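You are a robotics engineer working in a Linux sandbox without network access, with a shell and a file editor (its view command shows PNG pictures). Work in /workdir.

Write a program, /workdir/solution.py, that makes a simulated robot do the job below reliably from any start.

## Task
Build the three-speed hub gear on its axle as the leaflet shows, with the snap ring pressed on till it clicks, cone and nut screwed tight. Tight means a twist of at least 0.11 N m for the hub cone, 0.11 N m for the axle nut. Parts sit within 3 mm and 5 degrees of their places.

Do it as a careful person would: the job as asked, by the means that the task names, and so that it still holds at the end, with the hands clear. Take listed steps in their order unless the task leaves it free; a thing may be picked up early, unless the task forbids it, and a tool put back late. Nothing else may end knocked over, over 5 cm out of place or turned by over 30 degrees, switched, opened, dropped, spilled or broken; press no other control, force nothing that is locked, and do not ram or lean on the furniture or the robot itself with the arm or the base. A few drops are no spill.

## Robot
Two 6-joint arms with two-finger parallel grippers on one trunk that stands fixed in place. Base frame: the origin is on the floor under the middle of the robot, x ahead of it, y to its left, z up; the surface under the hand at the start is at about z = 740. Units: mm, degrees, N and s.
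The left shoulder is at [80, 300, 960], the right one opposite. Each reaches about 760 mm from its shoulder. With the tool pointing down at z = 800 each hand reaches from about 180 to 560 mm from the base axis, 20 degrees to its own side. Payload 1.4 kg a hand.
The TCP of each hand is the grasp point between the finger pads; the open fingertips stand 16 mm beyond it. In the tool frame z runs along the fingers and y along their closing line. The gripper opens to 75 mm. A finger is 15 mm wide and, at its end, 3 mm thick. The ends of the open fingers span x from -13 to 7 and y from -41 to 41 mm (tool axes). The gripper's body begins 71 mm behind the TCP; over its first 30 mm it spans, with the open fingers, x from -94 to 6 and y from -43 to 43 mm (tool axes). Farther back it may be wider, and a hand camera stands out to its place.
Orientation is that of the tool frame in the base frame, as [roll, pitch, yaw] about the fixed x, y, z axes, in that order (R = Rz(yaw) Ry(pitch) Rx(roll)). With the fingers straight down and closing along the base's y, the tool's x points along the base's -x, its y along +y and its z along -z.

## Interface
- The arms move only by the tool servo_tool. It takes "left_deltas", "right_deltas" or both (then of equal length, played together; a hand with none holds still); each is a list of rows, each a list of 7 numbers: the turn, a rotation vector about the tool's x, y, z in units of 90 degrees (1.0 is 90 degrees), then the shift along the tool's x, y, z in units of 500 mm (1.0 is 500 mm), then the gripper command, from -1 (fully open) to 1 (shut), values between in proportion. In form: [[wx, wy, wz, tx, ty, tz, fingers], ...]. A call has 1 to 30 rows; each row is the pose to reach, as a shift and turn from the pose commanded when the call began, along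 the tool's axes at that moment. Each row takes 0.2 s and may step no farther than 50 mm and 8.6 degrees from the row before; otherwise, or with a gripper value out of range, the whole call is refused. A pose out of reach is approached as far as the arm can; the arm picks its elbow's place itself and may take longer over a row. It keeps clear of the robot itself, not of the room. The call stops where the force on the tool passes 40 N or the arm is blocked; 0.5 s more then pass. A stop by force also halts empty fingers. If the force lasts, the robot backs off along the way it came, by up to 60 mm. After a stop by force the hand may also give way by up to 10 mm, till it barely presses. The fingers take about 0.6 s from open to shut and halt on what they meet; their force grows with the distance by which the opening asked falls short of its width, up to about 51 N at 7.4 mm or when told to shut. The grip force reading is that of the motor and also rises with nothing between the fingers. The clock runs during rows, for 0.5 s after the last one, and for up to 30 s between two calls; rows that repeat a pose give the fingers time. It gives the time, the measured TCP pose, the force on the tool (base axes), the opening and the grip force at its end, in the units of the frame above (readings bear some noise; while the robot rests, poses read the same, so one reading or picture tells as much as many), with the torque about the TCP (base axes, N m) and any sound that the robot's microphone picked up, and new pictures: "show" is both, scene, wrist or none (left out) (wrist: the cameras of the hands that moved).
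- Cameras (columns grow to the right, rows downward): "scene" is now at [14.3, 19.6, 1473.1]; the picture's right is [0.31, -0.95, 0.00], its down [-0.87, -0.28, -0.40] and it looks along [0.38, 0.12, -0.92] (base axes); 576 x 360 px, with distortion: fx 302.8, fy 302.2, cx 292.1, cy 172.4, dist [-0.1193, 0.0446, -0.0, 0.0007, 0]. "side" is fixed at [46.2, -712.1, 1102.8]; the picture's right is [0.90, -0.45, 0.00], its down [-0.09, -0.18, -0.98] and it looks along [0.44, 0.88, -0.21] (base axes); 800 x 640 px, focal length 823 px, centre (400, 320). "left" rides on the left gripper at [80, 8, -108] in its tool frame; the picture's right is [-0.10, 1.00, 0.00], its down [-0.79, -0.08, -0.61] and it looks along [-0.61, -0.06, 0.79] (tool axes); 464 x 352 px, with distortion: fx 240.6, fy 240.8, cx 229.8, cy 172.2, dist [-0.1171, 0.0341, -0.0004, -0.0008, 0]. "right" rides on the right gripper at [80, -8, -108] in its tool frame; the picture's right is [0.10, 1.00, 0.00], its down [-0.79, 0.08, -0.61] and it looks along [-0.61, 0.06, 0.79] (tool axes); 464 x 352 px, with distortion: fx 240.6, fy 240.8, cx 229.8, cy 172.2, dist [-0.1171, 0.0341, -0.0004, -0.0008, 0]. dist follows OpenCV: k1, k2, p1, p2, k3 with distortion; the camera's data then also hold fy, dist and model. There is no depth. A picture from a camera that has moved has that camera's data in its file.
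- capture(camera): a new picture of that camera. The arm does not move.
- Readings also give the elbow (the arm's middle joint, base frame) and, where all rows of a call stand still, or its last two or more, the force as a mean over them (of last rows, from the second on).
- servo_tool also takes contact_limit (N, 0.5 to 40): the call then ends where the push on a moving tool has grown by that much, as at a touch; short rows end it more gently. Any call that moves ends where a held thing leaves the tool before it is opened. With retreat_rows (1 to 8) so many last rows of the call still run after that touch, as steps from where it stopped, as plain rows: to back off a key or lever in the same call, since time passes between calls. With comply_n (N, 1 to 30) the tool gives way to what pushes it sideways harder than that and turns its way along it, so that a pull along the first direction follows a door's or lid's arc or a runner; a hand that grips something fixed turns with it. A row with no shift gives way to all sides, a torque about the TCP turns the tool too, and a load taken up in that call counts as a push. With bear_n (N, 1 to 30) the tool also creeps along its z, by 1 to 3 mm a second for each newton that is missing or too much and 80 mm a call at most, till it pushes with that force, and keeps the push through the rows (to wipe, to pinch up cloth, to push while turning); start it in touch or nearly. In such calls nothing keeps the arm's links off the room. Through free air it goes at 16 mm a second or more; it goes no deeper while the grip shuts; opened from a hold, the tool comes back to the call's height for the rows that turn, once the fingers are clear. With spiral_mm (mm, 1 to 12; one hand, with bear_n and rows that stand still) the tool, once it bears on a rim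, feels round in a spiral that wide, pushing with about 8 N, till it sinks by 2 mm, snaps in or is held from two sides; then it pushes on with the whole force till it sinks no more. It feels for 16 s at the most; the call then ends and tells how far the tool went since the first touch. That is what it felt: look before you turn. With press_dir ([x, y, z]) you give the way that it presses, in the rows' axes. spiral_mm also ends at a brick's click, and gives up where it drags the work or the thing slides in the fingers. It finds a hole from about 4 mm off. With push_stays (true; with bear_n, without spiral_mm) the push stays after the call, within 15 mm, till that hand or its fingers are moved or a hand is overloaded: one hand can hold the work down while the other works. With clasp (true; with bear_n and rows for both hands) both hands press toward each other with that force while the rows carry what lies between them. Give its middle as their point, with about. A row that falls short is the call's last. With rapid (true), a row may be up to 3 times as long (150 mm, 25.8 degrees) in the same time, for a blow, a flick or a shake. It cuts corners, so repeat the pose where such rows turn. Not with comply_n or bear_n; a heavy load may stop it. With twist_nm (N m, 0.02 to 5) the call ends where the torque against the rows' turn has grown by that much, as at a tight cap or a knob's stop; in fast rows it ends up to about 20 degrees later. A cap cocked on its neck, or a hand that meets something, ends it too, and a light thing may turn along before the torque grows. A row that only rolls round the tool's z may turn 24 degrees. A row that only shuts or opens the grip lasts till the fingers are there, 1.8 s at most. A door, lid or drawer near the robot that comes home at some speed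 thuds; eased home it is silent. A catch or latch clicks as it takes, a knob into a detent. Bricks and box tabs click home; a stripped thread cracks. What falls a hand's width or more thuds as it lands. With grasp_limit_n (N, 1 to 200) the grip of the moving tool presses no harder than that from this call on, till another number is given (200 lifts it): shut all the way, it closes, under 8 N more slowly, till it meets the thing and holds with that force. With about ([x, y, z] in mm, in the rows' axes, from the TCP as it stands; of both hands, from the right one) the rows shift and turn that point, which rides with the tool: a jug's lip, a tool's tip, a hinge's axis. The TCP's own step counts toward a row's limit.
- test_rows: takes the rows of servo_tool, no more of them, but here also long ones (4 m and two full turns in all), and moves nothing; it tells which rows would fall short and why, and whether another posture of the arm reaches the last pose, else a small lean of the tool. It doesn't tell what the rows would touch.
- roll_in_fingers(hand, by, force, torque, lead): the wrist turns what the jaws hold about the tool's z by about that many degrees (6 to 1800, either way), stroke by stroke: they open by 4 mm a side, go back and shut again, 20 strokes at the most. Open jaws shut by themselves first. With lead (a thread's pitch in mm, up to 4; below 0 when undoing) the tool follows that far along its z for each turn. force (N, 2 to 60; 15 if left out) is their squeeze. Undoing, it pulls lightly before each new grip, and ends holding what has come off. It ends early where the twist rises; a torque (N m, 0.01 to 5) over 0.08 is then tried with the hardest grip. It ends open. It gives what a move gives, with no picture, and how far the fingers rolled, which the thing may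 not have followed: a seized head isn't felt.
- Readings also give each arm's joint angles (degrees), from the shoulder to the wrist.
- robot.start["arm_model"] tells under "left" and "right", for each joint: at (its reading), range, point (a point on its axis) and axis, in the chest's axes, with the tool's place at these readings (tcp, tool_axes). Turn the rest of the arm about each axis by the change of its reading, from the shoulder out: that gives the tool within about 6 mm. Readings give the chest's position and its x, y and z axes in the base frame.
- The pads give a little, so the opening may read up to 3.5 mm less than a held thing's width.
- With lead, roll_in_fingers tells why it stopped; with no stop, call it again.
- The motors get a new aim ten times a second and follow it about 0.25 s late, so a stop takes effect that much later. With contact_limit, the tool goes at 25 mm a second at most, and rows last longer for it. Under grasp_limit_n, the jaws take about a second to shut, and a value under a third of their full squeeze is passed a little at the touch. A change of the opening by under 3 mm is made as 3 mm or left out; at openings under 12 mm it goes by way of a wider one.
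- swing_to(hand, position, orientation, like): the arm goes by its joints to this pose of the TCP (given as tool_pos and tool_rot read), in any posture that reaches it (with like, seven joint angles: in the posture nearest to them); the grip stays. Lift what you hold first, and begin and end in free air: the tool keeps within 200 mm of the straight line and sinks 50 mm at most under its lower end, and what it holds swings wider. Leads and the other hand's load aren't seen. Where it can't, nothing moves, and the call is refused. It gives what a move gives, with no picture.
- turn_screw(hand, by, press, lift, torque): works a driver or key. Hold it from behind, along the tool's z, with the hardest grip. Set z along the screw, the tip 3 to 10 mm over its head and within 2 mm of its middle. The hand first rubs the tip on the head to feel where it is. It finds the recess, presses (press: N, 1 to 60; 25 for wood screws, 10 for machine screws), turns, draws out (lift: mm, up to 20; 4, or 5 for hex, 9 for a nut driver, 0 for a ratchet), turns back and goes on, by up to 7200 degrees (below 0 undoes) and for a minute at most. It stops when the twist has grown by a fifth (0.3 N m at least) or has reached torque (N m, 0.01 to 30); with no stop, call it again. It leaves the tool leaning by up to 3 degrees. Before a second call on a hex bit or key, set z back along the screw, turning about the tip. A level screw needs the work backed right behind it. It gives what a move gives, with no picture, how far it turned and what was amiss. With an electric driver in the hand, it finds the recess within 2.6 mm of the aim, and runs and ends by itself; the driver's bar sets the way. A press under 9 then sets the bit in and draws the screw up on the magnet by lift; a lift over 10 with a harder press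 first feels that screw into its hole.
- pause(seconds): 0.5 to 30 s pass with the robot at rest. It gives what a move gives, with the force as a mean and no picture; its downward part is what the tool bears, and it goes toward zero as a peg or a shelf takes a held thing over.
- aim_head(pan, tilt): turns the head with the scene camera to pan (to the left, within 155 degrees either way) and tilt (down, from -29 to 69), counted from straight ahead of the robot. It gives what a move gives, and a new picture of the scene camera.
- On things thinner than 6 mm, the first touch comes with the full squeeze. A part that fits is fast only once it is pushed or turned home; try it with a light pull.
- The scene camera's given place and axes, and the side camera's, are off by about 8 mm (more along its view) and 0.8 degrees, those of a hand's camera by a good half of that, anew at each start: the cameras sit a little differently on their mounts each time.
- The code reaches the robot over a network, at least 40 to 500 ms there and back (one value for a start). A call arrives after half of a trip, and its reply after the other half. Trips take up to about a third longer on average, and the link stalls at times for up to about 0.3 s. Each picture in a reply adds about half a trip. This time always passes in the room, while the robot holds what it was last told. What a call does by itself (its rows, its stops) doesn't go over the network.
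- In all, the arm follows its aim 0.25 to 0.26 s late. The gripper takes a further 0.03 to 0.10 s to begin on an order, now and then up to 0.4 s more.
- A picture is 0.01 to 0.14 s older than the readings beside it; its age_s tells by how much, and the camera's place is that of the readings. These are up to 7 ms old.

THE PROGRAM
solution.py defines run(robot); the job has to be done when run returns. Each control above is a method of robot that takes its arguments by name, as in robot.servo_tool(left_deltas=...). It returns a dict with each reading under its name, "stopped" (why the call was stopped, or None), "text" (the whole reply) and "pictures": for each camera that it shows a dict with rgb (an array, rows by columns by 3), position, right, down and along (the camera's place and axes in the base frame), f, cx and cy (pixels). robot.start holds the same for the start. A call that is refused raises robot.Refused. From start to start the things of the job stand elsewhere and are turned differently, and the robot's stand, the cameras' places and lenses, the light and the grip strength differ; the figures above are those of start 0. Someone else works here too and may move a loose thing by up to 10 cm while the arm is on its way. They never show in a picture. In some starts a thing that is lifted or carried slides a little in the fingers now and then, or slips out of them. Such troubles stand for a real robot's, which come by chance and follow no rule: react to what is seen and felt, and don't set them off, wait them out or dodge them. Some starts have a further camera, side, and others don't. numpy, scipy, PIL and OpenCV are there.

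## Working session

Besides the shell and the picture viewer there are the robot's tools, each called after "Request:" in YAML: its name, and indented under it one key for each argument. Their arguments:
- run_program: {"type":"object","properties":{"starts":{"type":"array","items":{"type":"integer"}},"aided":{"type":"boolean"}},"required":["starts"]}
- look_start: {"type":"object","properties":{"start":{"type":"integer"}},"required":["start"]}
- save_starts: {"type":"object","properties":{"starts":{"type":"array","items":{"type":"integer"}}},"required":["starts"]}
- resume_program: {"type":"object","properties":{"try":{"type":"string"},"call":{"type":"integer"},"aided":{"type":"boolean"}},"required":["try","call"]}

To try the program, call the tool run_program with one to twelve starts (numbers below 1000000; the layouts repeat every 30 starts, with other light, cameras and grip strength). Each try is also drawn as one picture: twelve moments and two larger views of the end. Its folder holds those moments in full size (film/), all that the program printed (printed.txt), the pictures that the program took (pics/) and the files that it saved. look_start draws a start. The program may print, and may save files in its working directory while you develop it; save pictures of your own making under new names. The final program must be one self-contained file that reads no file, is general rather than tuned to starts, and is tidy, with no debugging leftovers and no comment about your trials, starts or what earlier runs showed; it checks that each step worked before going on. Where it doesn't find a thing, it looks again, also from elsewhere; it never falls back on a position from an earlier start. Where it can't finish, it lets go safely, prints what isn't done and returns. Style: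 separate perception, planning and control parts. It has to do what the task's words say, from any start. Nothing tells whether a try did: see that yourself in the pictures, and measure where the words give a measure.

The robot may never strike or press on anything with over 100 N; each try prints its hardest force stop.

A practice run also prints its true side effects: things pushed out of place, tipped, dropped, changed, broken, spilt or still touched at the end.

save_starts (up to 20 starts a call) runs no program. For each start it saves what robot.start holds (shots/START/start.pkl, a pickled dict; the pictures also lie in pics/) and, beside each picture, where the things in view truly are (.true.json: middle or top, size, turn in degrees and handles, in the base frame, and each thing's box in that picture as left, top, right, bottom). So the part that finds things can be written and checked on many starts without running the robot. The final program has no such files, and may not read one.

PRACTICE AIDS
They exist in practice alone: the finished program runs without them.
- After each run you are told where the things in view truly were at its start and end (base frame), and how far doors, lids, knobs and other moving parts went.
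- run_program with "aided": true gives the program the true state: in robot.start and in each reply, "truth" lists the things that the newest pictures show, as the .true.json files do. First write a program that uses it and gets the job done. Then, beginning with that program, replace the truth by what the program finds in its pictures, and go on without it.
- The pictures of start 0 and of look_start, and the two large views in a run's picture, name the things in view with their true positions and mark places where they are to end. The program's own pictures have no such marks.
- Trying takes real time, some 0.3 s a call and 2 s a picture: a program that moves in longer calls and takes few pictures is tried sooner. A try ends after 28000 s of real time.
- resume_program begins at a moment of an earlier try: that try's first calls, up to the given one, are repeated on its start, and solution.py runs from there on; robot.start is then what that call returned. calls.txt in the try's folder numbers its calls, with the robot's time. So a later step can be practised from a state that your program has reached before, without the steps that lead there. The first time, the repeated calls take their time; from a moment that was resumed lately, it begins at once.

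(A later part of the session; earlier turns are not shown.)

```bash
cd /workdir; cat src/70_handling.py src/80_job.py
```

```text
# ---------------------------------------------------------------------------
# Control: taking parts and setting them down
# ---------------------------------------------------------------------------

SWEEP = [(240, 945, -10, [(-45, 0), (-10, 0), (25, -10), (60, -25)]),
         (370, 940, -3, [(68, -25), (42, -10), (15, 25), (-12, 0), (-40, 0)]),
         (470, 930, 15, [(-25, 0), (0, -10), (20, 25), (44, -10)])]


SEARCH = [(-0.8, 0), (-0.8, 0), (-1.1, 0.5), (-1.1, -0.5), (0, 0), (-2, 0), (-0.8, 1.1), (-0.8, -1.1)] * 2


TWIST = 0.25


def arc(start, end, step=7):
    """Bearings from one to another, easing in and out."""
    return start + wrap(end - start) * eased(math.ceil(abs(wrap(end - start)) / step) + 2)


class Hands:
    """Both arms, with what they know of the bench."""

    def __init__(self, robot):
        self.arms = [Arm(robot, "left"), Arm(robot, "right")]
        self.arms[0].other, self.arms[1].other = self.arms[::-1]
        self.bench = self.planner = self.background = None

    def sweep(self):
        views = []
        for arm in self.arms:
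            for reach, height, pitch, bearings in SWEEP:
                for inward, twisted in bearings:
                    arm.swing(arm.outlook(inward, reach, height, pitch, twisted))
                    views.append(arm.look())
            arm.swing(arm.rest)
        return views

    def get_acquainted(self):
        for arm in self.arms:
            arm.reset(arm.rest)
        views = self.sweep()
        for arm in self.arms:
            arm.body.find_mount([view.picture for view in views if view.own.body is arm.body][::2], Arm.WIDE)
        self.bench = Bench(calibrate([arm.body for arm in self.arms], [view.update() for view in views]))
        self.planner = Planner(self.bench, self.arms)
        self.bench.take_stock(views)

    def travel(self, arm, joints):
        load = None if arm.load is None else apply(arm.hold, np.concatenate(arm.load.kind.shape.hulls))
        route = self.planner.route(arm, joints, load)
        arm.reset(arm.aim)
        arm.swing(*route)

    def retire(self, arm):
        if np.abs(arm.aim - arm.rest).max() > 3:
            self.travel(arm, arm.rest)

    def locate(self, part, views, doubt):
        """Fits a part at rest to views of one hand; the hand may be off by some millimetres in height too."""
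        kind, pose, others = part.kind, part.pose, self.bench.bodies([part])
        if part in self.bench.on_tray:
            self.register_on_tray(views, part)
        for view in views:
            view.slack, view.attention = 0.05 if view is views[-1] else 0.8, np.float32(view.clear)
        if doubt > 3:
            turns = np.arange(0, 180, 12) if part.lying or kind is PAWL else np.arange(0, kind.period, 12) if kind in (NUT, CLUTCH) else [0]
            pose = seek_resting(kind.shape, [turned(pose, UP * turn, part.middle) for turn in turns], views, doubt, others)
        poses = [pose] + [turned(pose, UP * 180, apply(pose, UP * kind.height / 2))] * (part.lying and kind is PAWL)
        fits = [fit(kind.shape, pose, spread((doubt, doubt, 1.5), (0.4, 0.4, 8), pose), views, others, (4, 3, 2, 2)) for pose in poses]
        found = max(fits, key=lambda found: found.score)
        part.pose = by_marks(kind, found.pose, views[:2], others)[0] if kind.marks else found.pose
        note("locate", part, views, found.score, None, np.array([one.score for one in fits]))
        return found.score

    def register_on_tray(self, views, part):
        """Corrects the views by the tray; the last one keeps its place, and the tray moves to suit it."""
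        shape, tray = joined([(TRAY, self.bench.tray)] + [one.body for one in self.bench.on_tray], self.bench.tray), self.bench.tray
        seen = [sight(view.update(), shape, tray, 3).pose for view in views]
        for view, pose in zip(views, seen):
            view.pose = seen[-1] @ inv(pose) @ view.pose

    def close_in(self, part, way):
        """Brings the open fingers down round a part by sight, unless it proves to be turned otherwise than thought."""
        arm, planned, pitch = way.arm, azimuth_of(way.pick), round(pitch_of(way.pick))
        self.retire(arm.other)
        hover = arm.body.joints(raised(way.pick, HOVER))
        aside = self.planner.vantage(arm, hover)
        self.travel(arm, hover + aside)
        arm.grip(way.opening)
        arm.swing(hover + 0.85 * aside)
        views = [arm.look()]
        arm.swing(hover)
        for attempt in range(6):
            views.append(arm.look())
            if self.locate(part, views, 2 if attempt else 10) < 0.4:
                part.doubted = True
                raise Setback(f"the {part.kind.name} is not where it was")
            azimuth = min(grasp_azimuths(part, pitch), key=lambda azimuth: abs(wrap(azimuth - planned)))
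            if abs(wrap(azimuth - planned)) > 20:
                arm.swing(hover)
                return False
            tool = grasp(part, azimuth, pitch)
            miss = rot(-UP * azimuth) @ (apply(arm.tool, FINGERTIP[0]) - apply(tool, FINGERTIP[0]))
            note("closing in", miss)
            if (np.abs(miss) < np.array([2.2, 1.8, 5 if part.lying else 1.1]) + 0.4 * max(0, attempt - 2)).all():
                return True
            if not attempt:
                arm.glide(raised(tool, HOVER))
                arm.settle(raised(tool, 16), 1.5)
                continue
            if attempt > 1 and miss[2] < 2.5 and not part.lying:
                arm.learn(0.3)
            arm.trace([raised(tool, height) for height in (10, 10, 7, 4, 2, 0.7, 0)])
        raise Setback(f"the fingers do not get round the {part.kind.name}")

    def take(self, part, way):
        """Grips a part and lifts it, unless the way has to be planned anew."""
        arm, grip = way.arm, GRIPS[part.kind]
        if not self.close_in(part, way):
            return False
        arm.hold = inv(arm.tool) @ part.pose
        arm.hold[1, 3] = 0
        arm.grip(0, grasp_limit_n=14 if part.lying else grip.force)
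        note("gripped", arm.opening, grip.width)
        if not -3.6 < arm.opening - grip.width < 2.5:
            raise Setback(f"the fingers missed the {part.kind.name}")
        arm.load = part
        (self.bench.on_tray if part in self.bench.on_tray else self.bench.loose).remove(part)
        arm.glide(raised(arm.goal, HOVER))
        arm.learn(0.5)
        return True

    def set_down(self, arm, tool):
        """Lowers the held part, at a tool pose, till it rests on the bench."""
        part = arm.load
        tool = raised(tool, TABLE - apply(tool @ arm.hold, np.concatenate(part.kind.shape.hulls))[:, 2].min())
        self.retire(arm.other)
        self.travel(arm, arm.body.joints(raised(tool, HOVER)))
        arm.settle(raised(tool, 10), 1.5)
        yielding = UP + 0.7 * math.sin(math.radians(2 * pitch_of(tool))) * direction(azimuth_of(tool))
        for height in np.arange(3, -10, -1.0):
            arm.glide(raised(tool, height), 15)
            note("down", height, (arm.tool @ arm.hold - tool @ arm.hold)[:3, 3])
            if (arm.tool @ arm.hold - raised(tool, height) @ arm.hold)[:3, 3] @ yielding > 1.8:
                break
        part.pose = settled(part.kind, arm.tool @ arm.hold)
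        self.let_go(arm, HOVER)
        self.bench.loose.append(part)

    def gauge(self, arm, free=(), known=True):
        """Measures the held part and the free parts of the stack; gives the hold with the hand's own error in it."""
        part, views = arm.load, [arm.look(), arm.other.look(still=True)]
        views[1].attend(self.background, [one.body for one in self.bench.built])
        gauge = Gauge(self.bench, views, apply(arm.tool, FINGERTIP[0]), free)
        good = gauge.measure(part, arm.hold, known)
        note("gauge", part or free[-1], views, gauge.riders[part or free[-1]].score, None if good else gauge.riders[part or free[-1]].pose, "|", np.array([rider.score for rider in gauge.riders.values()]), round(gauge.fingers.score, 2), "" if part is None else (inv(gauge.tool) @ gauge.riders[part].pose)[:3, 3].round(1), *[(untwist(one.pose)[[0, 1, 2, 5]] - np.r_[self.bench.axle, 0]).round(1) for one in free if one is not free[-1] or part])
        if not good:
            raise Setback("the parts at the axle do not look as they should")
        if part is None:
            return inv(arm.tool) @ gauge.tool
        arm.hold = inv(gauge.tool) @ part.pose
        return inv(arm.tool) @ part.pose

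    def watch(self, arm, tools, heights):
        """Brings the idle arm to where it sees the axle while this one works at the tool poses."""
        points = self.bench.axle + np.outer(heights, UP)
        joints = self.planner.lookout(arm.other, tools, points)
        if arm.other.opening > 20:
            arm.other.grip(0)
        self.travel(arm.other, joints)
        self.background = arm.other.look()
        if arm.load is not None:
            self.background.blockers.append((arm.load.kind.shape, arm.tool @ arm.hold))

    def turn(self, arm, part, angle):
        """Turns a part on the axle, stroke by stroke."""
        grip = GRIPS[part.kind]
        arm, pitch, low, high = self.planner.stroke((arm, arm.other), part, 45, [30])
        tool = functools.partial(self.planner.on_axle, part, pitch=pitch)
        count = math.ceil(abs(angle) / (high - low))
        swept = (low + high) / 2 + angle / count * (eased(math.ceil(abs(angle) / count / 3) + 2) - 0.5)
        start = (low + high - angle / count) / 2
        note("turn", arm.side, angle, low, high, count)
        self.retire(arm.other)
        self.travel(arm, arm.body.joints(raised(tool(start), AXLE_TOP + TABLE - part.pose[2, 3])))
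        arm.grip(wide_for(part.kind))
        for stroke in range(count):
            if stroke:
                arm.trace([tool(azimuth) for azimuth in swept[::-2]])
            arm.settle(tool(start), 1.5)
            arm.grip(0, grasp_limit_n=15)
            before = azimuth_of(arm.tool)
            note("gripped", arm.opening, grip.width)
            arm.trace([tool(azimuth) for azimuth in swept])
            self.bench.move(part, turned(part.pose, UP * wrap(azimuth_of(arm.tool) - before), part.pose[:3, 3]))
            note("turned", untwist(inv(arm.goal) @ arm.tool), yaw_of(part.pose))
            arm.grip(wide_for(part.kind))
        arm.glide(raised(arm.goal, AXLE_TOP + TABLE - part.pose[2, 3]), 100)

    def present(self, arm, step, hold):
        """An empty site of the step that the arm can reach with this hold, turned toward it if need be."""
        for _ in range(3):
            sites, room = self.bench.sites(step), self.planner.room()
            for site in sites:
                if self.planner.placing(arm, room, site, hold) is not None:
                    return site
            if not sites[0].eccentric:
                break
            facing = heading(arm.chain.base - self.bench.axle)
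            angle = min((wrap(facing - heading(site.seat()[:3, 3] - self.bench.axle)) for site in sites), key=abs)
            self.turn(arm, sites[0].movable[0], angle - np.clip(angle, -15, 15))
        raise Setback(f"the {step.kind.name} cannot be brought to its place")

    def bring(self, arm, site):
        """Carries the held part over the axle and gauges it there, under the other hand's eye; gives the hold."""
        step, place = site.step, self.planner.placing(arm, self.planner.room([arm.load]), site, arm.hold)
        if place is None:
            raise Setback(f"the {step.kind.name} is held so that it cannot be seated")
        above = AXLE_TOP + 12 - step.height
        waiting = shifted(raised(place, above + 14), direction(azimuth_of(place)) * -35)
        self.travel(arm, arm.body.joints(waiting))
        self.watch(arm, [waiting] + [raised(place, height) for height in (above, above / 2, 0)], (30, step.height, AXLE_TOP + 20))
        arm.glide(raised(place, above))
        hold = self.gauge(arm, site.movable, known=False)
        note("hold", untwist(arm.hold)[:3], untwist(inv(grasp(Part(step.kind, np.eye(4)), 0, pitch_of(arm.tool))))[:3])
        return hold

    def line_up(self, arm, tool, within):
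        """Comes down to just above a tool pose, again and again till the readings put the hand within so much of it."""
        point = FINGERTIP[0] if arm.load is None else arm.hold[:3, 3]
        for _ in range(6):
            arm.trace([raised(tool, 7)] * 2 + [raised(tool, height) for height in (5, 3.5, 2.5)])
            miss = rot(-UP * azimuth_of(tool)) @ (apply(arm.tool, point) - apply(raised(tool, 2.5), point))
            note("lined", miss)
            if (np.abs(miss) < (1.3 * within, within, 1.5)).all():
                return
            arm.learn(0.2 if norm(miss) < 2 else 0.4)

    def enter(self, arm, site, entry, hold):
        """Gets the held part's foot past a height at which the fit becomes tight; gives the hold."""
        part = arm.load

        def tool(height, offset=(0, 0)):
            aside = rot(UP * azimuth_of(arm.goal)) @ (*offset, 0)
            return shifted(site.seat(yaw_of(part.pose), entry + height), aside) @ inv(hold)

        if site.eccentric:
            arm.glide(tool(part.pose[2, 3] - TABLE - entry - 3, (-5, 0)))
            arm.glide(tool(9, (-5, 0)))
        for attempt, offset in enumerate(SEARCH):
            if attempt or part.pose[2, 3] - TABLE > entry + 20:
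                arm.glide(tool(5, offset), 30)
                hold = self.gauge(arm, site.movable)
            self.line_up(arm, tool(0, offset), 0.7)
            arm.trace([tool(height, offset) for height in (1.5, 0.5, -0.5, -1.5, -2.5, -3.5)])
            reached = rot(-UP * azimuth_of(arm.goal)) @ (arm.tool @ hold - tool(0) @ hold)[:3, 3]
            note("ENTER", part.kind.name, entry, reached, arm.reply[arm.side + "_wrist_force"])
            if reached[2] < -1.2:
                found = self.gauge(arm, site.movable)
                miss = (part.pose - tool(0) @ hold)[:3, 3]
                if miss[2] < -1.5 and norm(miss[:2]) < 3:
                    return found
        raise Setback(f"the {part.kind.name} does not go in")

    def sink(self, arm, site, height, hold):
        """Lowers the held part bit by bit to a height; gives the height at which it rests."""
        start = (arm.goal @ hold)[2, 3] - TABLE
        for goal in np.linspace(start, height, math.ceil(abs(start - height) / 8) + 1)[1:]:
            arm.glide(site.seat(yaw_of(arm.load.pose), goal) @ inv(hold), 20)
            if (arm.tool @ hold)[2, 3] - TABLE > goal + 3.5:
                break
        return (arm.tool @ hold)[2, 3] - TABLE

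    def lower(self, arm, site, hold):
        """Lowers the held part through its fits on to its seat."""
        part, step = arm.load, site.step
        for entry in step.entries:
            hold = self.enter(arm, site, entry, hold)
        for _ in range(3):
            height = self.sink(arm, site, step.height - 1 - step.drop / 2, hold)
            seat = site.seat(yaw_of(part.pose))
            note("SEAT", part.kind.name, (arm.tool @ hold - seat)[:3, 3], arm.reply[arm.side + "_wrist_force"])
            if height < step.height + 2:
                part.pose = seat
                return
            hold = self.enter(arm, site, max(height, step.height + 3.5), hold)
        raise Setback(f"the {part.kind.name} does not go home")

    def let_go(self, arm, rise):
        arm.trim = np.zeros(6)
        arm.trace([arm.tool] * 2)
        arm.grip(loose_for(arm.load.kind))
        arm.load = None
        arm.glide(raised(arm.goal, rise), 40)

    def fetch(self, step):
        """Takes a part of the step, or else moves it to where it can be taken."""
        site = self.bench.sites(step)[0]
        parts = sorted((part for part in self.bench.on_tray + self.bench.loose if part.kind is step.kind), key=lambda part: part.lying)
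        if not parts:
            raise Setback(f"the {step.kind.name} was not found")
        part, way = next(((part, way) for part in parts if not part.lying for way in [self.planner.way(part, site)] if way), (parts[0], None))
        if way is None:
            way = self.planner.detour(part, site)
            note("detour", step.kind.name, way.arm.side, pitch_of(way.pick), self.planner.askew(way.arm, way.pick), way.place[:3, 3], self.planner.askew(way.arm, way.place), way.opening)
            if self.take(part, way):
                self.set_down(way.arm, way.place)
            return
        note("way", step.kind.name, way.arm.side, pitch_of(way.pick), self.planner.askew(way.arm, way.pick), self.planner.askew(way.arm, way.place))
        self.present(way.arm, step, inv(way.pick) @ part.pose)
        self.take(part, way)

    def seat(self, arm, step):
        """Brings the held part to a site of the step and lets it go there."""
        part, room = arm.load, self.planner.room([arm.load])
        site = next((site for site in self.bench.sites(step) if self.planner.placing(arm, room, site, arm.hold) is not None), None)
        if site is None:
            raise Setback(f"the {step.kind.name} is held so that it cannot be seated")
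        hold = self.bring(arm, site)
        checkpoint(f"over{len(self.bench.built)}", (arm, site, hold))
        arm.heard = arm.other.heard = ""
        self.lower(arm, site, hold)
        self.let_go(arm, 25)
        part.site, part.carrier = site, site.carrier if site.eccentric or step.period else None
        self.bench.built.append(part)
        self.secure(arm, part)

    def put_aside(self, arm):
        """Sets the held part down on a bare spot, as nearly upright as its hold allows."""
        axis = arm.hold[:3, 2]
        pitch = np.clip(math.degrees(math.atan2(-axis[0], -axis[2])), TIPPING, TIPPED)
        note("aside", pitch, axis)
        place = next(self.planner.set_downs(arm, arm.load, arm.hold, pitch), None)
        if place is None:
            raise Setback(f"there is no room to set the {arm.load.kind.name} down")
        self.set_down(arm, place[0])

    def back_out(self, arm):
        """Lifts a hand straight out of whatever it was at, with its part if it still has that."""
        if not arm.gripping:
            arm.load = None
        elif arm.load is None:
            arm.grip(arm.opening + 10)
        tool, arm.trim = arm.goal, np.zeros(6)
        points = apply(tool, FINGERTIP if arm.load is None else np.r_[FINGERTIP, apply(arm.hold, np.concatenate(arm.load.kind.shape.hulls))])
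        clear = TABLE + (AXLE_TOP + 12 if norm((points[0] - self.bench.axle)[:2]) < 70 else 70)
        rises = list(itertools.takewhile(lambda rise: self.planner.reaches(arm, raised(tool, rise), 1), np.arange(5, clear - points[:, 2].min() + 5, 5)))
        if rises:
            arm.glide(raised(tool, rises[-1]), 40)

    def look_round(self):
        """Looks at the whole bench anew."""
        for arm in self.arms:
            self.retire(arm)
        views = self.sweep()
        dump(views, f"sweep{Dev.calls}.pkl")
        self.bench.follow_tray(views)
        self.bench.take_stock(views)

    def come_to(self, part):
        """Brings an open hand to just above a part on the axle, under the other hand's eye; gives that hand's arm."""
        arm, pitch, low, high = self.planner.stroke(self.planner.by_nearness(), self.bench.built[-1], 0, [0])
        tool = raised(self.planner.on_axle(part, low, pitch), 25)
        above = raised(tool, max(0, TABLE + AXLE_TOP - 5 - part.pose[2, 3]))
        self.retire(arm.other)
        self.travel(arm, arm.body.joints(above))
        arm.grip(loose_for(part.kind))
        self.watch(arm, [above, tool], (30, part.pose[2, 3] - TABLE, AXLE_TOP + 20))
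        self.background.blockers.append(part.body)
        arm.glide(tool)
        return arm

    def press(self, arm, part):
        """Presses on the snap ring's top with both fingertips, ever harder, till it clicks."""
        for _ in range(4):
            error = self.gauge(arm, [part])
            tool = raised(grasp(part, azimuth_of(arm.goal), pitch_of(arm.goal)), part.kind.height - GRIPS[part.kind].tip) @ inv(error)
            arm.grip(2 * SNAP_BORE + 2)
            arm.glide(raised(tool, 7))
            self.line_up(arm, tool, 1)
            for push in range(3, 31, 3):
                arm.trace([raised(tool, -1)] * 3, push)
                note("push", push, (arm.tool - tool)[:3, 3], arm.reply[arm.side + "_wrist_force"])
                if arm.clicked:
                    break
            arm.trace([raised(tool, height) for height in (0, 2, 8, 15)], (push / 2, 0, 0, 0))
            if arm.clicked:
                return
        raise Setback("the snap ring does not click")

    def wring(self, arm, part, tools):
        """Shuts the fingers on a threaded part, turns it through the tool poses and lets go; tells whether it resisted."""
        arm.grip(0, grasp_limit_n=60)
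        if not -3.6 < arm.opening - GRIPS[part.kind].width < 3.2:
            raise Setback(f"the fingers missed the {part.kind.name}")
        try:
            arm.trace(tools, 3, twist_nm=TWIST)
            resisted = False
        except Setback:
            resisted = True
        note("wrung", resisted, wrap(azimuth_of(arm.tool) - azimuth_of(tools[0])), arm.opening)
        part.pose = upright(part.pose[:3, 3], azimuth_of(arm.tool))
        arm.trace([arm.tool] * 2)
        arm.grip(wide_for(part.kind))
        return resisted

    def screw(self, part, seat):
        """Turns a part down its thread, stroke by stroke, till it is tight at the height of its seat."""
        arm, pitch, low, high = self.planner.stroke(self.planner.by_nearness(), part, 80, [150, 120, 90, 60])
        tool = functools.partial(self.planner.on_axle, part, pitch=pitch)
        note("screw", arm.side, pitch, low, high)
        self.retire(arm.other)
        self.travel(arm, arm.body.joints(raised(tool(high), 30)))
        self.watch(arm, [tool(azimuth) for azimuth in np.linspace(low, high, 5)] + [tool((low + high) / 2)], (30, seat, AXLE_TOP + 10))
        self.background.blockers.append(part.body)
        arm.grip(wide_for(part.kind))
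        arm.glide(tool(high), 30)
        resisted = 0
        for stroke in range(round(4500 / (high - low))):
            start = high - (high + 3 - yaw_of(part.pose)) % 60 + 3 if part.kind is NUT else high
            arm.trace([raised(tool(azimuth), 1) for azimuth in arc(azimuth_of(arm.goal), start)] + [tool(start)] * 2)
            if stroke % 4 == 0 or resisted == 2:
                self.gauge(arm, [part])
            if resisted == 2 and part.pose[2, 3] - TABLE < seat + 1.5:
                return arm
            resisted = min(2, resisted + 1) * self.wring(arm, part, [tool(azimuth) for azimuth in arc(start, low, 3 if resisted else 7)])
        raise Setback(f"the {part.kind.name} does not screw down")

    def secure(self, arm, part):
        """Presses or screws home the part that was just let go, if it needs that, and makes sure that it sits right."""
        step = part.site.step
        if part.kind in (CONE, NUT):
            arm = self.screw(part, step.height - step.drop)
        else:
            if part.kind is SNAP_RING and not any(one.clicked for one in self.arms):
                self.press(arm, part)
            part.pose = part.site.seat(yaw_of(part.pose), step.height - step.drop)
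            self.gauge(arm, [*part.carriers[::-1], part])
        part.secured = True
        arm.glide(raised(arm.goal, max(0, AXLE_TOP - 5 - step.height) + 25 * (part.kind in (CONE, NUT))), 100)
        checkpoint(f"built{len(self.bench.built) - 1}")
# ---------------------------------------------------------------------------
# Control: the job
# ---------------------------------------------------------------------------

class Job:
    """Works through the leaflet, and gets over setbacks on the way."""

    def __init__(self, hands):
        self.hands = hands
        self.failures = 0

    @property
    def holder(self):
        return next((arm for arm in self.hands.arms if arm.load is not None), None)

    def done(self, step):
        bench = self.hands.bench
        return bench is not None and not bench.sites(step) and all(part.secured for part in bench.built if part.kind is step.kind)

    def advance(self, step):
        """Does the next thing that the step needs."""
        hands, newest = self.hands, self.hands.bench.built[-1]
        if self.holder:
            hands.seat(self.holder, step)
        elif newest.kind is step.kind and not newest.secured:
            hands.secure(hands.come_to(newest), newest)
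        else:
            hands.fetch(step)

    def recover(self):
        """Frees the hands and, unless the part is still held, looks where things are now."""
        for arm in self.hands.arms:
            self.hands.back_out(arm)
        self.failures += 1
        if self.holder and self.failures % 2 == 0:
            self.hands.put_aside(self.holder)
        elif not self.holder:
            self.hands.look_round()

    def carry_out(self, step):
        upset, self.failures = False, 0
        for _ in range(30):
            if self.done(step):
                return
            try:
                if upset:
                    self.recover()
                    checkpoint(f"recovered{Dev.calls}")
                upset = False
                self.advance(step)
            except Setback as setback:
                note("SETBACK", str(setback))
                checkpoint(f"setback{Dev.calls}")
                upset = True
                if self.failures >= 4:
                    break
        raise Setback(f"the {step.kind.name} could not be fitted")
```

```bash
cd /workdir; cat src/34_parts.py src/36_leaflet.py src/48_survey.py src/60_arm.py
```

```text
def tube(radius, height, bore, spacing=1.0):
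    return Shape(spacing).cylinder(radius, 0, height).circle(bore, height)


PIN_HOLES = ngon(16.05, 3)
PAWL_SLOTS = ngon(17.7, 2, 90)
GROOVE_WIDTH, SNAP_BORE = 4.6, 18


def cage_shape():
    shape = Shape().cylinder(28, 0, 5).cylinder(23.6, 5, 18).circle(9.1, 18)
    for hole in PIN_HOLES:
        shape.circle(2.7, 18, hole)
    return shape


def plate_shape():
    shape = tube(22, 5, 5.35, 1.5)
    for hole in PIN_HOLES:
        shape.circle(2.8, 5, hole)
    return shape


def gear_ring_shape():
    shape = Shape().cylinder(28, 0, 33.8).cylinder(24, 33.8, 40).circle(10.9, 40)
    for slot in PAWL_SLOTS:
        shape.outline(rectangle(13.2, 6.1, slot), 40)
    return shape


def sprocket_shape():
    tooth = np.array([(22.9, -3.4), (29.3, -1.7), (29.3, 1.7), (22.9, 3.4)])
    teeth = np.concatenate([tooth @ rot(UP * (7 + k * 360 / 13))[:2, :2].T for k in range(13)])
    return Shape(1.5).cylinder(22, 0, 5, rims=(False, False), flanks=False).outline(teeth, 4.05).circle(18, 5)


def pawl_shape():
    half = np.array([(3.35, -2.5), (6, -0.45), (6, 2.5)])
    return Shape(1).prism(np.r_[half, -half], 0, 14)


def ball_ring_shape():
    return Shape().cylinder(29, 0, 19).cylinder(27.7, 19, 20, rims=(False, False), flanks=False).circle(14.9, 20)


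def driver_shape():
    return (Shape().cylinder(13.8, 0, 9.7).cylinder(21.5, 9.7, 13.3).cylinder(17.55, 13.3, 26, rims=(True, False))
            .circle(17.55, 27.5).circle(12.4, 27.5))


def cone_shape():
    return Shape(1).cylinder(10.1, 0, 2.2, rims=(True, False)).cylinder(12.3, 2.2, 13.7).circle(4.5, 13.7)


Marks = collections.namedtuple("Marks", "radius height width phase")
Marks.__doc__ = "Holes, slots or grooves: their distance from a part's axis and foot, and their width and bearing in degrees."
BRASS, DARK, SILVER, BLUE = "brass", "dark", "silver", "blue"


class Kind:
    """A kind of part: its shape, the turn after which it looks the same (0 if round), and its colour."""

    def __init__(self, name, shape, period, colour, marks=None):
        self.name, self.shape, self.period, self.colour, self.marks = name, shape, period, colour, marks
        corners = np.concatenate(shape.hulls)
        self.height, self.radius = corners[:, 2].max(), np.hypot(*corners[:, :2].T).max()
        self.shows_at = self.height * (0.85 if colour == SILVER else 0.5)


AXLE = Kind("axle", FIXTURE, 180, SILVER)
CAGE = Kind("planet cage", cage_shape(), 120, BRASS, Marks(16.05, 18, 18, 0))
PIN = Kind("pinion pin", Shape(1).cylinder(2.5, 0.5, 27.3, rims=(True, False)).circle(1.8, 28).circle(1.8, 0), 0, SILVER)
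PINION = Kind("planet pinion", tube(8, 10, 2.7), 0, DARK)
PLATE = Kind("cage plate", plate_shape(), 120, BRASS, Marks(16.05, 5, 18, 0))
CLUTCH = Kind("sliding clutch", tube(8, 19, 5.05).prism(rectangle(24, 6), 0, 4).prism(rectangle(6, 24), 0, 4), 90, DARK)
GEAR_RING = Kind("gear ring", gear_ring_shape(), 180, SILVER, Marks(17.7, 40, 42, 90))
SPRING = Kind("clutch spring", Shape(1).cylinder(6.7, 0.7, 17.3), 0, BLUE)
PAWL = Kind("pawl", pawl_shape(), 180, DARK)
BALL_RING = Kind("ball ring", ball_ring_shape(), 0, DARK)
DRIVER = Kind("sprocket driver", driver_shape(), 120, SILVER, Marks(16.8, 23, 5, 0))
SPROCKET = Kind("sprocket", sprocket_shape(), 360 / 13, DARK)
SNAP_RING = Kind("snap ring", Shape().cylinder(21.95, 0.5, 4.5).circle(SNAP_BORE, 4.5), 0, BLUE)
RACE = Kind("ball race", Shape(1).cylinder(11.8, 0.5, 4).circle(5.6, 4), 0, BRASS)
CONE = Kind("hub cone", cone_shape(), 0, DARK)
NUT = Kind("axle nut", Shape(1).prism(ngon(9.85, 6), 0, 8.6).circle(5.2, 8.6), 60, SILVER)

PARTS_LIST = collections.Counter({CAGE: 1, PIN: 3, PINION: 3, PLATE: 1, CLUTCH: 1, GEAR_RING: 1, SPRING: 1, PAWL: 2,
                                  BALL_RING: 1, DRIVER: 1, SPROCKET: 1, SNAP_RING: 1, RACE: 1, CONE: 1, NUT: 1})
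LYING = {PAWL: 2.5, SPRING: 7.0, PIN: 2.5, PINION: 7.8}
ON_TRAY = [(PIN, upright((-62, 95, 10))), (PIN, upright((-62, 55, 10))), (PIN, upright((-62, 15, 10))),
           (PLATE, upright((-5, 80.2, 20), 40)), (SPROCKET, upright((15.2, -5.2, 20), 10)),
           (SNAP_RING, upright((45.2, -88.5, 20))), (RACE, upright((-17.3, -85.8, 20)))]
TRAY = Shape(2.5).prism(rectangle(164, 240.4), 0, 10).prism(rectangle(28, 230.6, (-62, 0)), 10, 16)
TRAY_FITTINGS = Shape().cylinder(6, 10, 22, (55, 80)).solid(box((-66, -58), (-88, -24), (15, 16)))


def loaded_tray():
    """The tray with the parts that it holds at first."""
    shape = Shape(2.5).join(TRAY, np.eye(4))
    for kind, pose in ON_TRAY:
        shape.join(kind.shape, pose)
    return shape


# ---------------------------------------------------------------------------
# The leaflet
# ---------------------------------------------------------------------------

AXLE_TOP = 146.7
Step = collections.namedtuple("Step", "kind carrier height entries offsets period drop", defaults=([(0, 0)], 0, 0))
Step.__doc__ = """A part, the part that locates it, its foot's height when it is let go, the heights at which it enters a fit,
its places on the locating part, the turns by which it fits there (0 if any), and how much deeper it ends."""
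LEAFLET = [Step(CAGE, AXLE, 41.4, (AXLE_TOP, 69.6)),
           Step(PIN, CAGE, 49.6, (59.4,), PIN_HOLES),
           Step(PINION, PIN, 59.4, (77.6,)),
           Step(PLATE, CAGE, 69.4, (AXLE_TOP, 77.6), period=120),
           Step(CLUTCH, AXLE, 74.4, (AXLE_TOP,)),
           Step(GEAR_RING, CAGE, 47.4, (77.6, 69.4)),
           Step(SPRING, AXLE, 93.4, (AXLE_TOP,)),
           Step(PAWL, GEAR_RING, 81.4, (87.4,), PAWL_SLOTS, 180),
           Step(BALL_RING, GEAR_RING, 82, (95.4,)),
           Step(DRIVER, BALL_RING, 91.8, (AXLE_TOP, 102)),
           Step(SPROCKET, DRIVER, 105.8, (119.5,), period=120),
           Step(SNAP_RING, DRIVER, 112.3, (119.5,), drop=1.3),
           Step(RACE, DRIVER, 121.5, (AXLE_TOP,), drop=5),
           Step(CONE, AXLE, 126.5, (AXLE_TOP,), drop=4),
           Step(NUT, AXLE, 142.3, (AXLE_TOP,), drop=6)]


class Site(collections.namedtuple("Site", "step carrier offset")):
    """One place of a step."""

    def seat(self, yaw=0.0, height=None):
        """The part's pose there, turned as near to yaw as it fits, or the same at another height."""
        if self.step.period:
            yaw += wrap(yaw_of(self.carrier.pose) - yaw, self.step.period)
        top = apply(self.carrier.pose, (*self.offset, self.carrier.kind.height))
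        return upright((*top[:2], TABLE + (self.step.height if height is None else height)), yaw)

    @property
    def eccentric(self):
        return self.step.kind in (PIN, PINION, PAWL)

    @property
    def movable(self):
        """The parts that locate the place and may have shifted on the axle, outermost first."""
        return [part for part in (self.carrier, *self.carrier.carriers) if part.kind is not AXLE][::-1]


class Part:
    def __init__(self, kind, pose):
        self.kind, self.pose = kind, pose
        self.carrier = self.site = None
        self.doubted = self.secured = False

    @property
    def middle(self):
        return apply(self.pose, UP * self.kind.height / 2)

    @property
    def body(self):
        return self.kind.shape, self.pose

    @property
    def carriers(self):
        return [] if self.carrier is None else [self.carrier, *self.carrier.carriers]

    @property
    def lying(self):
        return bool(tilt_of(self.pose) > 45)


def laid(kind, spot, azimuth):
    """The pose of a part that lies on a spot with its top toward the azimuth."""
    return upright(spot, azimuth + 90) @ frame(UP * LYING[kind], rot((90, 0, 0))) @ frame(-UP * kind.height / 2)


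def settled(kind, pose):
    """The pose in which a part comes to rest that is let go on the bench."""
    spot = np.r_[apply(pose, UP * kind.height / 2)[:2], TABLE]
    return upright(spot, yaw_of(pose)) if tilt_of(pose) < 45 else laid(kind, spot, heading(pose[:3, 2]))


def resting_poses(kind, spot):
    """The ways in which a part may rest on a spot."""
    poses = [upright(spot, yaw) for yaw in np.arange(0, kind.period if kind.period and not kind.marks else 1, 22.5)]
    return poses + [laid(kind, spot, azimuth) for azimuth in np.arange(0, 180, 22.5) if kind in LYING]


def colour_match(colour, contrast):
    """How well (0 to 1) the mean tints of a patch suit a colour."""
    red, blue, light = contrast
    margins = {BRASS: [-0.22 - blue], BLUE: [blue - red - 0.2],
               DARK: [-0.3 - light, 0.24 - blue + red, blue + 0.2], SILVER: [light + 0.45, 0.24 - blue + red, blue + 0.15]}
    return float(np.clip(0.65 + 4 * min(margins[colour]), 0.1, 1))


class Backdrop:
    """A view in which the bench, the bare tray and the fixture's plate count as background."""

    def __init__(self, view, fixture, tray, known):
        self.view = view
        self.foreign = np.clip(2.2 * stands_out(view.contrast) - 0.8, 0, 1)
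        self.free = view.clear & ~silhouette(view, [*known, (FIXTURE_FITTINGS, fixture), (TRAY_FITTINGS, tray)], 3)
        for base, scale in ((TRAY, tray), (0.25, 0.5, 9)), ((FIXTURE_PLATE, fixture), (0.3, 0.3, 1.2)):
            cover = silhouette(view, [base], 1) & self.free
            if cover.sum() > 100:
                usual = np.median(view.contrast[cover], axis=0)
                unlike = np.clip(2 * np.linalg.norm((view.contrast - usual) / scale, axis=2) - 1, 0, 1)
                self.foreign = np.where(cover, np.minimum(unlike, self.foreign), self.foreign)
                self.free &= ~cover | (cv2.erode(np.uint8(cover), np.ones((5, 5))) > 0) | (view.contrast[..., 2] < -0.8)

    def shows(self, point):
        pixel = self.view.project(point)[0]
        return (self.view.inside(pixel, 8) and sample(np.uint8(self.free) * 255, pixel + ngon(4, 6)[None]).mean() > 110
                and not PEDESTAL.hides(point[None], self.view.pose[:3, 3], 5)[0])

    def likeness(self, kind, pose):
        """How well (0 to 1) a part explains the patch that it covers."""
        left, top = np.maximum(self.view.project(pose[:3, 3])[0].astype(int) - 110, 0)
        window = np.s_[top:top + 220, left:left + 220]
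        inside = np.float32(silhouette(self.view, [(kind.shape, pose)])[window])
        near = (cv2.dilate(inside, np.ones((7, 7))) > 0) & self.free[window]
        if (inside * near).sum() < max(4, 0.5 * inside.sum()):
            return 0.0
        seen, expected = self.foreign[window][near], cv2.GaussianBlur(inside, (0, 0), 0.7)[near]
        missing = np.maximum(expected - seen, 0).sum() * (0.25 if kind.colour == SILVER else 1)
        shared = np.minimum(seen, expected)
        overlap = shared.sum() / (seen.sum() + missing + 1e-6)
        tint = shared ** 3 @ self.view.contrast[window][near] / ((shared ** 3).sum() + 1e-6)
        return overlap ** 2 * colour_match(kind.colour, tint)

    def patches(self):
        """The small foreign patches: their middle pixels, their widths as angles, and their tints."""
        for pixels in blobs((self.foreign > 0.6) & self.free, 7):
            ground = self.view.on_level(pixels, TABLE)
            ahead = ground.mean(0) - self.view.pose[:3, 3]
            depth, width = np.ptp(ground @ rot(UP * heading(ahead)), axis=0)[:2]
            if width < 90 and depth < 150 and norm(ahead) < 640:
                yield pixels.mean(0), width / norm(ahead), self.view.contrast[pixels[:, 1], pixels[:, 0]].mean(0)


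def support(spot, fixture, tray):
    """The height of what a part on the spot would stand on."""
    for shape, pose, height in (TRAY, tray, 16), (TRAY, tray, 10), (FIXTURE_PLATE, fixture, 7.25):
        point = np.r_[apply(inv(pose), spot)[:2], height - 0.5]
        if shape.hides(point[None], point + 100 * UP + 1e-3, 0)[0]:
            return TABLE + height
    return TABLE


def spots(kind, patches, fixture, tray):
    """Where patches of a kind's size and colour lie on the bench."""
    seeds = []
    for view, (pixel, angle, tint) in patches:
        level = support(view.on_level(pixel, TABLE + 9 + kind.shows_at)[0], fixture, tray)
        spot = view.on_level(pixel, level + kind.shows_at)[0]
        distance = norm(spot - view.pose[:3, 3])
        if -5 - 0.3 * kind.radius < angle * distance / 2 - kind.radius < 6 and colour_match(kind.colour, tint) > 0.25:
            seeds.append([*spot[:2], level, 1 / distance])
    seeds = np.reshape(seeds, (-1, 4))
    while len(seeds):
        close = np.linalg.norm(seeds[:, None, :2] - seeds[:, :2], axis=2) < 9 + 0.4 * kind.radius
        members = close[np.argmax(close @ seeds[:, 3])]
        yield np.median(seeds[members, :3], axis=0)
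        seeds = seeds[~members]


def identify(kind, spot, backdrops):
    """How well a part of the kind, resting near the spot, suits the nearest views, and that part."""
    backdrops = sorted(backdrops, key=lambda one: norm(one.view.pose[:3, 3] - spot))
    near = list(itertools.islice((one for one in backdrops if one.shows(spot + kind.shows_at * UP)), 4))
    if not near:
        return 0.0, None
    poses = resting_poses(kind, spot)
    spans = [(6 + 0.2 * kind.radius) * one.view.focal[0] / norm(one.view.pose[:3, 3] - spot) for one in near]
    shifts = [[match(one.view, kind.shape, pose, span, step=1) for one, span in zip(near, spans)] for pose in poses]
    best = np.argmax([sum(merit for _, merit in one) for one in shifts])
    scores, places = [], []
    for one, (shift, _) in zip(near, shifts[best]):
        one.view.slack, start = 0.01, slid(one.view, poses[best], shift)
        found = fit(kind.shape, start, spread((2, 2, 0.1), (0.1, 0.1, 8), start), [one.view], reaches=(2, 2))
        scores.append(one.likeness(kind, found.pose) * found.score)
        places.append(found.pose[:3, 3])
    pose = frame(np.average(places, 0, np.square(scores) + 1e-9), poses[best][:3, :3])
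    return sum(sorted(scores)[-3:]) / (min(3, len(scores)) + 0.3), Part(kind, pose)


def within_reach(point):
    return min(norm(point[:2] - (60, side)) for side in (300, -300)) < 720 and abs(point[1]) < 680


def find_parts(views, wanted, fixture, tray, known, hints=()):
    """The likeliest parts of the wanted kinds, each with its score; the hints are parts that may be where they were."""
    backdrops = [Backdrop(view, fixture, tray, known) for view in views]
    patches = [(one.view, patch) for one in backdrops for patch in one.patches()]
    guesses = [identify(kind, spot, backdrops) for kind in wanted
               for spot in spots(kind, patches, fixture, tray) if within_reach(spot)]
    guesses += [identify(part.kind, part.pose[:3, 3], backdrops) for part in hints]
    chosen = []
    for score, part in sorted(guesses, key=lambda guess: -guess[0]):
        if (score > 0.08 and sum(other.kind is part.kind for _, other in chosen) < wanted[part.kind] and
                all(norm((part.middle - other.middle)[:2]) > 0.7 * (part.kind.radius + other.kind.radius) for _, other in chosen)):
            chosen.append((score, part))
    return chosen, guesses


def find_clutter(views, known):
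    """Points on the outside of whatever else stands on the bench, and the cells that lie well within the bare bench."""
    foreign = [(stands_out(view.contrast) > 0.5) & ~silhouette(view, known, 5) for view in views]
    votes, seen = Grid.votes(views, foreign, TABLE)
    bench = cv2.morphologyEx(np.uint8(seen - votes > 0.7 * seen + 0.4), cv2.MORPH_OPEN, np.ones((7, 7)))
    standing = cv2.fillConvexPoly(np.zeros_like(bench), cv2.convexHull(cv2.findNonZero(bench)), 1)
    standing = cv2.erode(standing, np.ones((7, 7)), borderValue=0) & np.uint8(votes > 0.9)
    points = []
    for z in np.arange(TABLE + 4, TABLE + 260, 10):
        votes, seen = Grid.votes(views, foreign, z) if z < TABLE + 160 else (votes, seen)
        above = cv2.morphologyEx(standing & np.uint8(seen - votes < 0.6 + 0.1 * seen), cv2.MORPH_OPEN, np.ones((2, 2)))
        outside = (standing > cv2.erode(above, np.ones((3, 3)))) & (z > TABLE + 4)
        points.append(np.c_[Grid.CELLS[outside], np.full(outside.sum(), z)])
        standing = above
    return np.concatenate(points), Grid.CELLS[::7, ::7][cv2.erode(bench, np.ones((21, 21)))[::7, ::7] > 0]


class Bench:
    """What is known of the things on the bench."""

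    def __init__(self, calibration):
        self.calibration = calibration
        self.fixture, self.tray = calibration.places[FIXTURE], calibration.places[TRAY]
        self.on_tray = [Part(kind, self.tray @ pose) for kind, pose in ON_TRAY]
        self.loose, self.built = [], [Part(AXLE, self.fixture)]
        self.clutter, self.bare = np.zeros((0, 3)), np.zeros((0, 2))

    @property
    def axle(self):
        return self.fixture[:3, 3]

    def bodies(self, without=()):
        return [(TRAY, self.tray)] + [part.body for part in self.on_tray + self.loose + self.built if part not in without]

    def riders(self, carrier):
        """The parts that turn with a part on the axle."""
        return [part for part in self.built if carrier in part.carriers]

    def move(self, part, pose):
        motion = pose @ inv(part.pose)
        for one in part, *self.riders(part):
            one.pose = motion @ one.pose

    def sites(self, step):
        """The places of a step that are still empty."""
        sites = [Site(step, carrier, offset) for carrier in self.built if carrier.kind is step.carrier for offset in step.offsets]
        return [site for site in sites if all(norm((part.pose - site.seat())[:2, 3]) > 8 for part in self.built if part.kind is step.kind)]

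    def follow_tray(self, views):
        """Finds the tray anew, should it have been moved."""
        tray = find_tray(views, joined([(TRAY, self.tray)] + [part.body for part in self.on_tray], self.tray, 2.5))
        if norm(untwist(inv(self.tray) @ tray) * (1, 1, 1, 0, 0, 2)) > 6:
            for part in self.on_tray:
                part.pose = tray @ inv(self.tray) @ part.pose
            self.tray = tray

    def take_stock(self, views):
        """Finds the loose parts that are not yet built in, and the clutter."""
        doubted = [part for part in self.on_tray if part.doubted]
        self.on_tray = [part for part in self.on_tray if not part.doubted]
        placed = self.on_tray + self.built[1:]
        wanted = PARTS_LIST - collections.Counter(part.kind for part in placed)
        self.loose = []
        for score, part in find_parts(views, wanted, self.fixture, self.tray, [part.body for part in placed], doubted)[0]:
            note("stock", part.kind.name, score, part.middle, part.lying, yaw_of(part.pose))
            stayed = [one for one in doubted if one.kind is part.kind and norm(one.middle - part.middle) < 8 and not part.lying]
            if stayed:
                self.on_tray.append(Part(part.kind, stayed[0].pose))
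            else:
                self.loose.append(part)
        self.clutter, self.bare = find_clutter(views, self.bodies())


# ---------------------------------------------------------------------------
# Control: one arm
# ---------------------------------------------------------------------------

class Setback(Exception):
    """A step did not go as planned; it may be tried again."""


def camera_pose(picture):
    axes = np.array([picture["right"], picture["down"], picture["along"]], float).T
    return frame(picture["position"], Rotation.from_matrix(axes).as_matrix())


class Arm:
    """Moves one hand to true poses, making up for the friction and the softness of its joints."""

    LOST_MOTION = np.array([0.03, 0.26, 0.02, 0.58, 0.45, 0.5]) + BACKLASH
    STIFFNESS = np.radians([250, 250, 300, 10, 10, 10])
    WIDE = 75.0

    def __init__(self, robot, side):
        self.robot, self.side = robot, side
        self.sign = 1 if side == "left" else -1
        self.chain = Chain(robot.start["arm_model"][side], np.array(robot.start["chest position"]))
        self.reply = robot.start
        self.commanded = self.reading
        self.body = Body(self.chain, inv(self.reading) @ camera_pose(robot.start["pictures"][side]))
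        self.aim, self.lead, self.trim = self.chain.joints(self.reading), np.zeros(6), np.zeros(6)
        self.play = np.zeros(6)
        self.asked_opening, self.heard = self.WIDE, ""
        self.other = self.load = self.hold = None
        self.rest = self.outlook(-20, 300, 975, 0)

    @property
    def reading(self):
        R = Rotation.from_euler("xyz", self.reply[self.side + "_tool_rot"], degrees=True).as_matrix()
        return frame(self.reply[self.side + "_tool_pos"], R)

    @property
    def posture(self):
        return Posture(self.chain.joints(self.reading), self.play)

    @property
    def tool(self):
        return self.body.tool(self.posture)

    @property
    def opening(self):
        return self.reply[self.side + "_opening"]

    @property
    def gripping(self):
        return self.asked_opening == 0 and self.opening > 1.5

    @property
    def clicked(self):
        return "snap" in self.heard or "click" in self.heard

    @property
    def stance(self):
        return Stance(self.body, self.posture, self.opening)

    def outlook(self, inward, reach, height, pitch, twisted=0):
        """Joint readings for a pose given by its bearing toward the other arm and its distance from the shoulder."""
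        position = np.r_[self.chain.base[:2] + direction(-self.sign * inward)[:2] * reach, height]
        return self.chain.joints(leaning(position, -self.sign * (inward + twisted), pitch))

    def _take(self, reply):
        before = self.posture.joints
        self.reply = self.other.reply = reply
        self.heard += str(reply.get("heard", ""))
        self.play = np.clip(self.play + (self.posture.joints - before) / BACKLASH, -1, 1)
        return reply

    def look(self, still=False):
        if not still:
            self._take(self.robot.pause(seconds=0.5))
        picture = self.robot.capture(camera=self.side)["pictures"][self.side]
        return HandView(picture, self.stance, self.other.stance)

    def reset(self, joints):
        """Swings to the joint readings through free air, which also makes the commanded pose known."""
        goal = self.chain.tool(joints)
        angles = Rotation.from_matrix(goal[:3, :3]).as_euler("xyz", degrees=True)
        try:
            self._take(self.robot.swing_to(hand=self.side, position=goal[:3, 3].tolist(), orientation=angles.tolist()))
        except self.robot.Refused:
            return
        self.commanded, self.aim, self.lead = goal, joints, np.zeros(6)

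    def _send(self, commands, **options):
        """Plays joint commands as rows."""
        poses = [self.commanded]
        for goal in map(self.chain.tool, commands):
            step = untwist(inv(poses[-1]) @ goal)
            n, start = math.ceil(max(norm(step[:3]) / 45, norm(step[3:]) / 8, 1)), poses[-1]
            poses += [between(start, goal, (k + 1) / n) for k in range(n)]
        fingers = 1 - 2 * self.asked_opening / self.WIDE
        for first in range(1, len(poses), 30):
            chunk = poses[first:first + 30]
            steps = [untwist(inv(self.commanded) @ pose) for pose in chunk]
            rows = [[*(step[3:] / 90).tolist(), *(step[:3] / 500).tolist(), fingers] for step in steps]
            reply = self._take(self.robot.servo_tool(**{self.side + "_deltas": rows}, show="none", **options))
            self.commanded = chunk[-1]
            if reply["stopped"] or any(key.startswith(self.side + " hand") for key in reply):
                self.commanded = self.reading
                self.aim, self.lead, self.trim = self.chain.joints(self.reading), np.zeros(6), np.zeros(6)
                raise Setback(f"the {self.side} arm stopped: {reply['stopped'] or 'out of reach'}")

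    def follow(self, path, push=0.0, **options):
        """Runs through joint readings, one a row, and pushes down with so many newtons on the way."""
        commands, run = [], np.zeros(6)
        for joints, force in zip(path, np.broadcast_to(push, len(path))):
            step = joints + self.trim - self.aim
            self.lead = np.clip(self.lead + 8 * step, -self.LOST_MOTION, self.LOST_MOTION)
            self.aim, run = joints + self.trim, np.where(step * run < 0, step, run + step)
            commands.append(self.aim + self.lead + self.chain.torques(joints, -force * UP) / self.STIFFNESS)
        self._send(commands, **options)
        self.play = np.where(np.abs(run) > 0.8, np.sign(run), self.play)

    def swing(self, *stops):
        """Moves by the joints through the stops, easing in and out."""
        stops = np.array([self.aim - self.trim, *stops])
        self.trim = self.trim * (self.load is not None) * (0, 0, 0, 1, 0, 0)
        way = np.r_[0, np.cumsum(np.abs(np.diff(stops, axis=0)).max(1) + 1e-6)]
        parts = eased(math.ceil(way[-1] / 5) + 2) * way[-1]
        self.follow(np.array([np.interp(parts, way, joint) for joint in stops.T]).T)

    @property
    def goal(self):
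        """The true pose that the tool was last sent to."""
        return self.body.tool_at(self.aim - self.trim)

    def trace(self, poses, push=0.0, **options):
        """Runs through true tool poses, one a row."""
        self.follow([self.body.joints(pose) for pose in poses], push, **options)

    def glide(self, goal, speed=60.0, **options):
        """Moves the tool along a straight line, at so many millimetres a second."""
        start = self.goal
        step = untwist(inv(start) @ goal)
        n = math.ceil(max(norm(step[:3]) / (0.2 * speed), norm(step[3:]) / 4)) + 1
        self.trace([between(start, goal, part) for part in eased(n)], **options)

    def learn(self, share=0.7):
        """Takes a share of what the joints fall short of their aim in free air into the trim."""
        change = share * (self.aim - self.trim - self.body.joints(self.tool))
        self.trim = np.clip(self.trim + change, -4, 4)

    def settle(self, goal, within=1.0, tries=2, speed=60.0):
        """Glides to a pose in free air and trims the joints till the readings agree."""
        self.glide(goal, speed)
        for _ in range(tries):
            if norm(apply(self.tool, FINGERTIP[0]) - apply(goal, FINGERTIP[0])) < within:
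                break
            self.learn()
            self.trace([goal] * 2)

    def grip(self, opening, **options):
        self.asked_opening = float(np.clip(opening, 0, self.WIDE))
        self._send([self.chain.joints(self.commanded)] * 3, **options)


def eased(n):
    parts = np.arange(1, n + 1) / n
    return parts - 0.7 * np.sin(2 * np.pi * parts) / (2 * np.pi)
```

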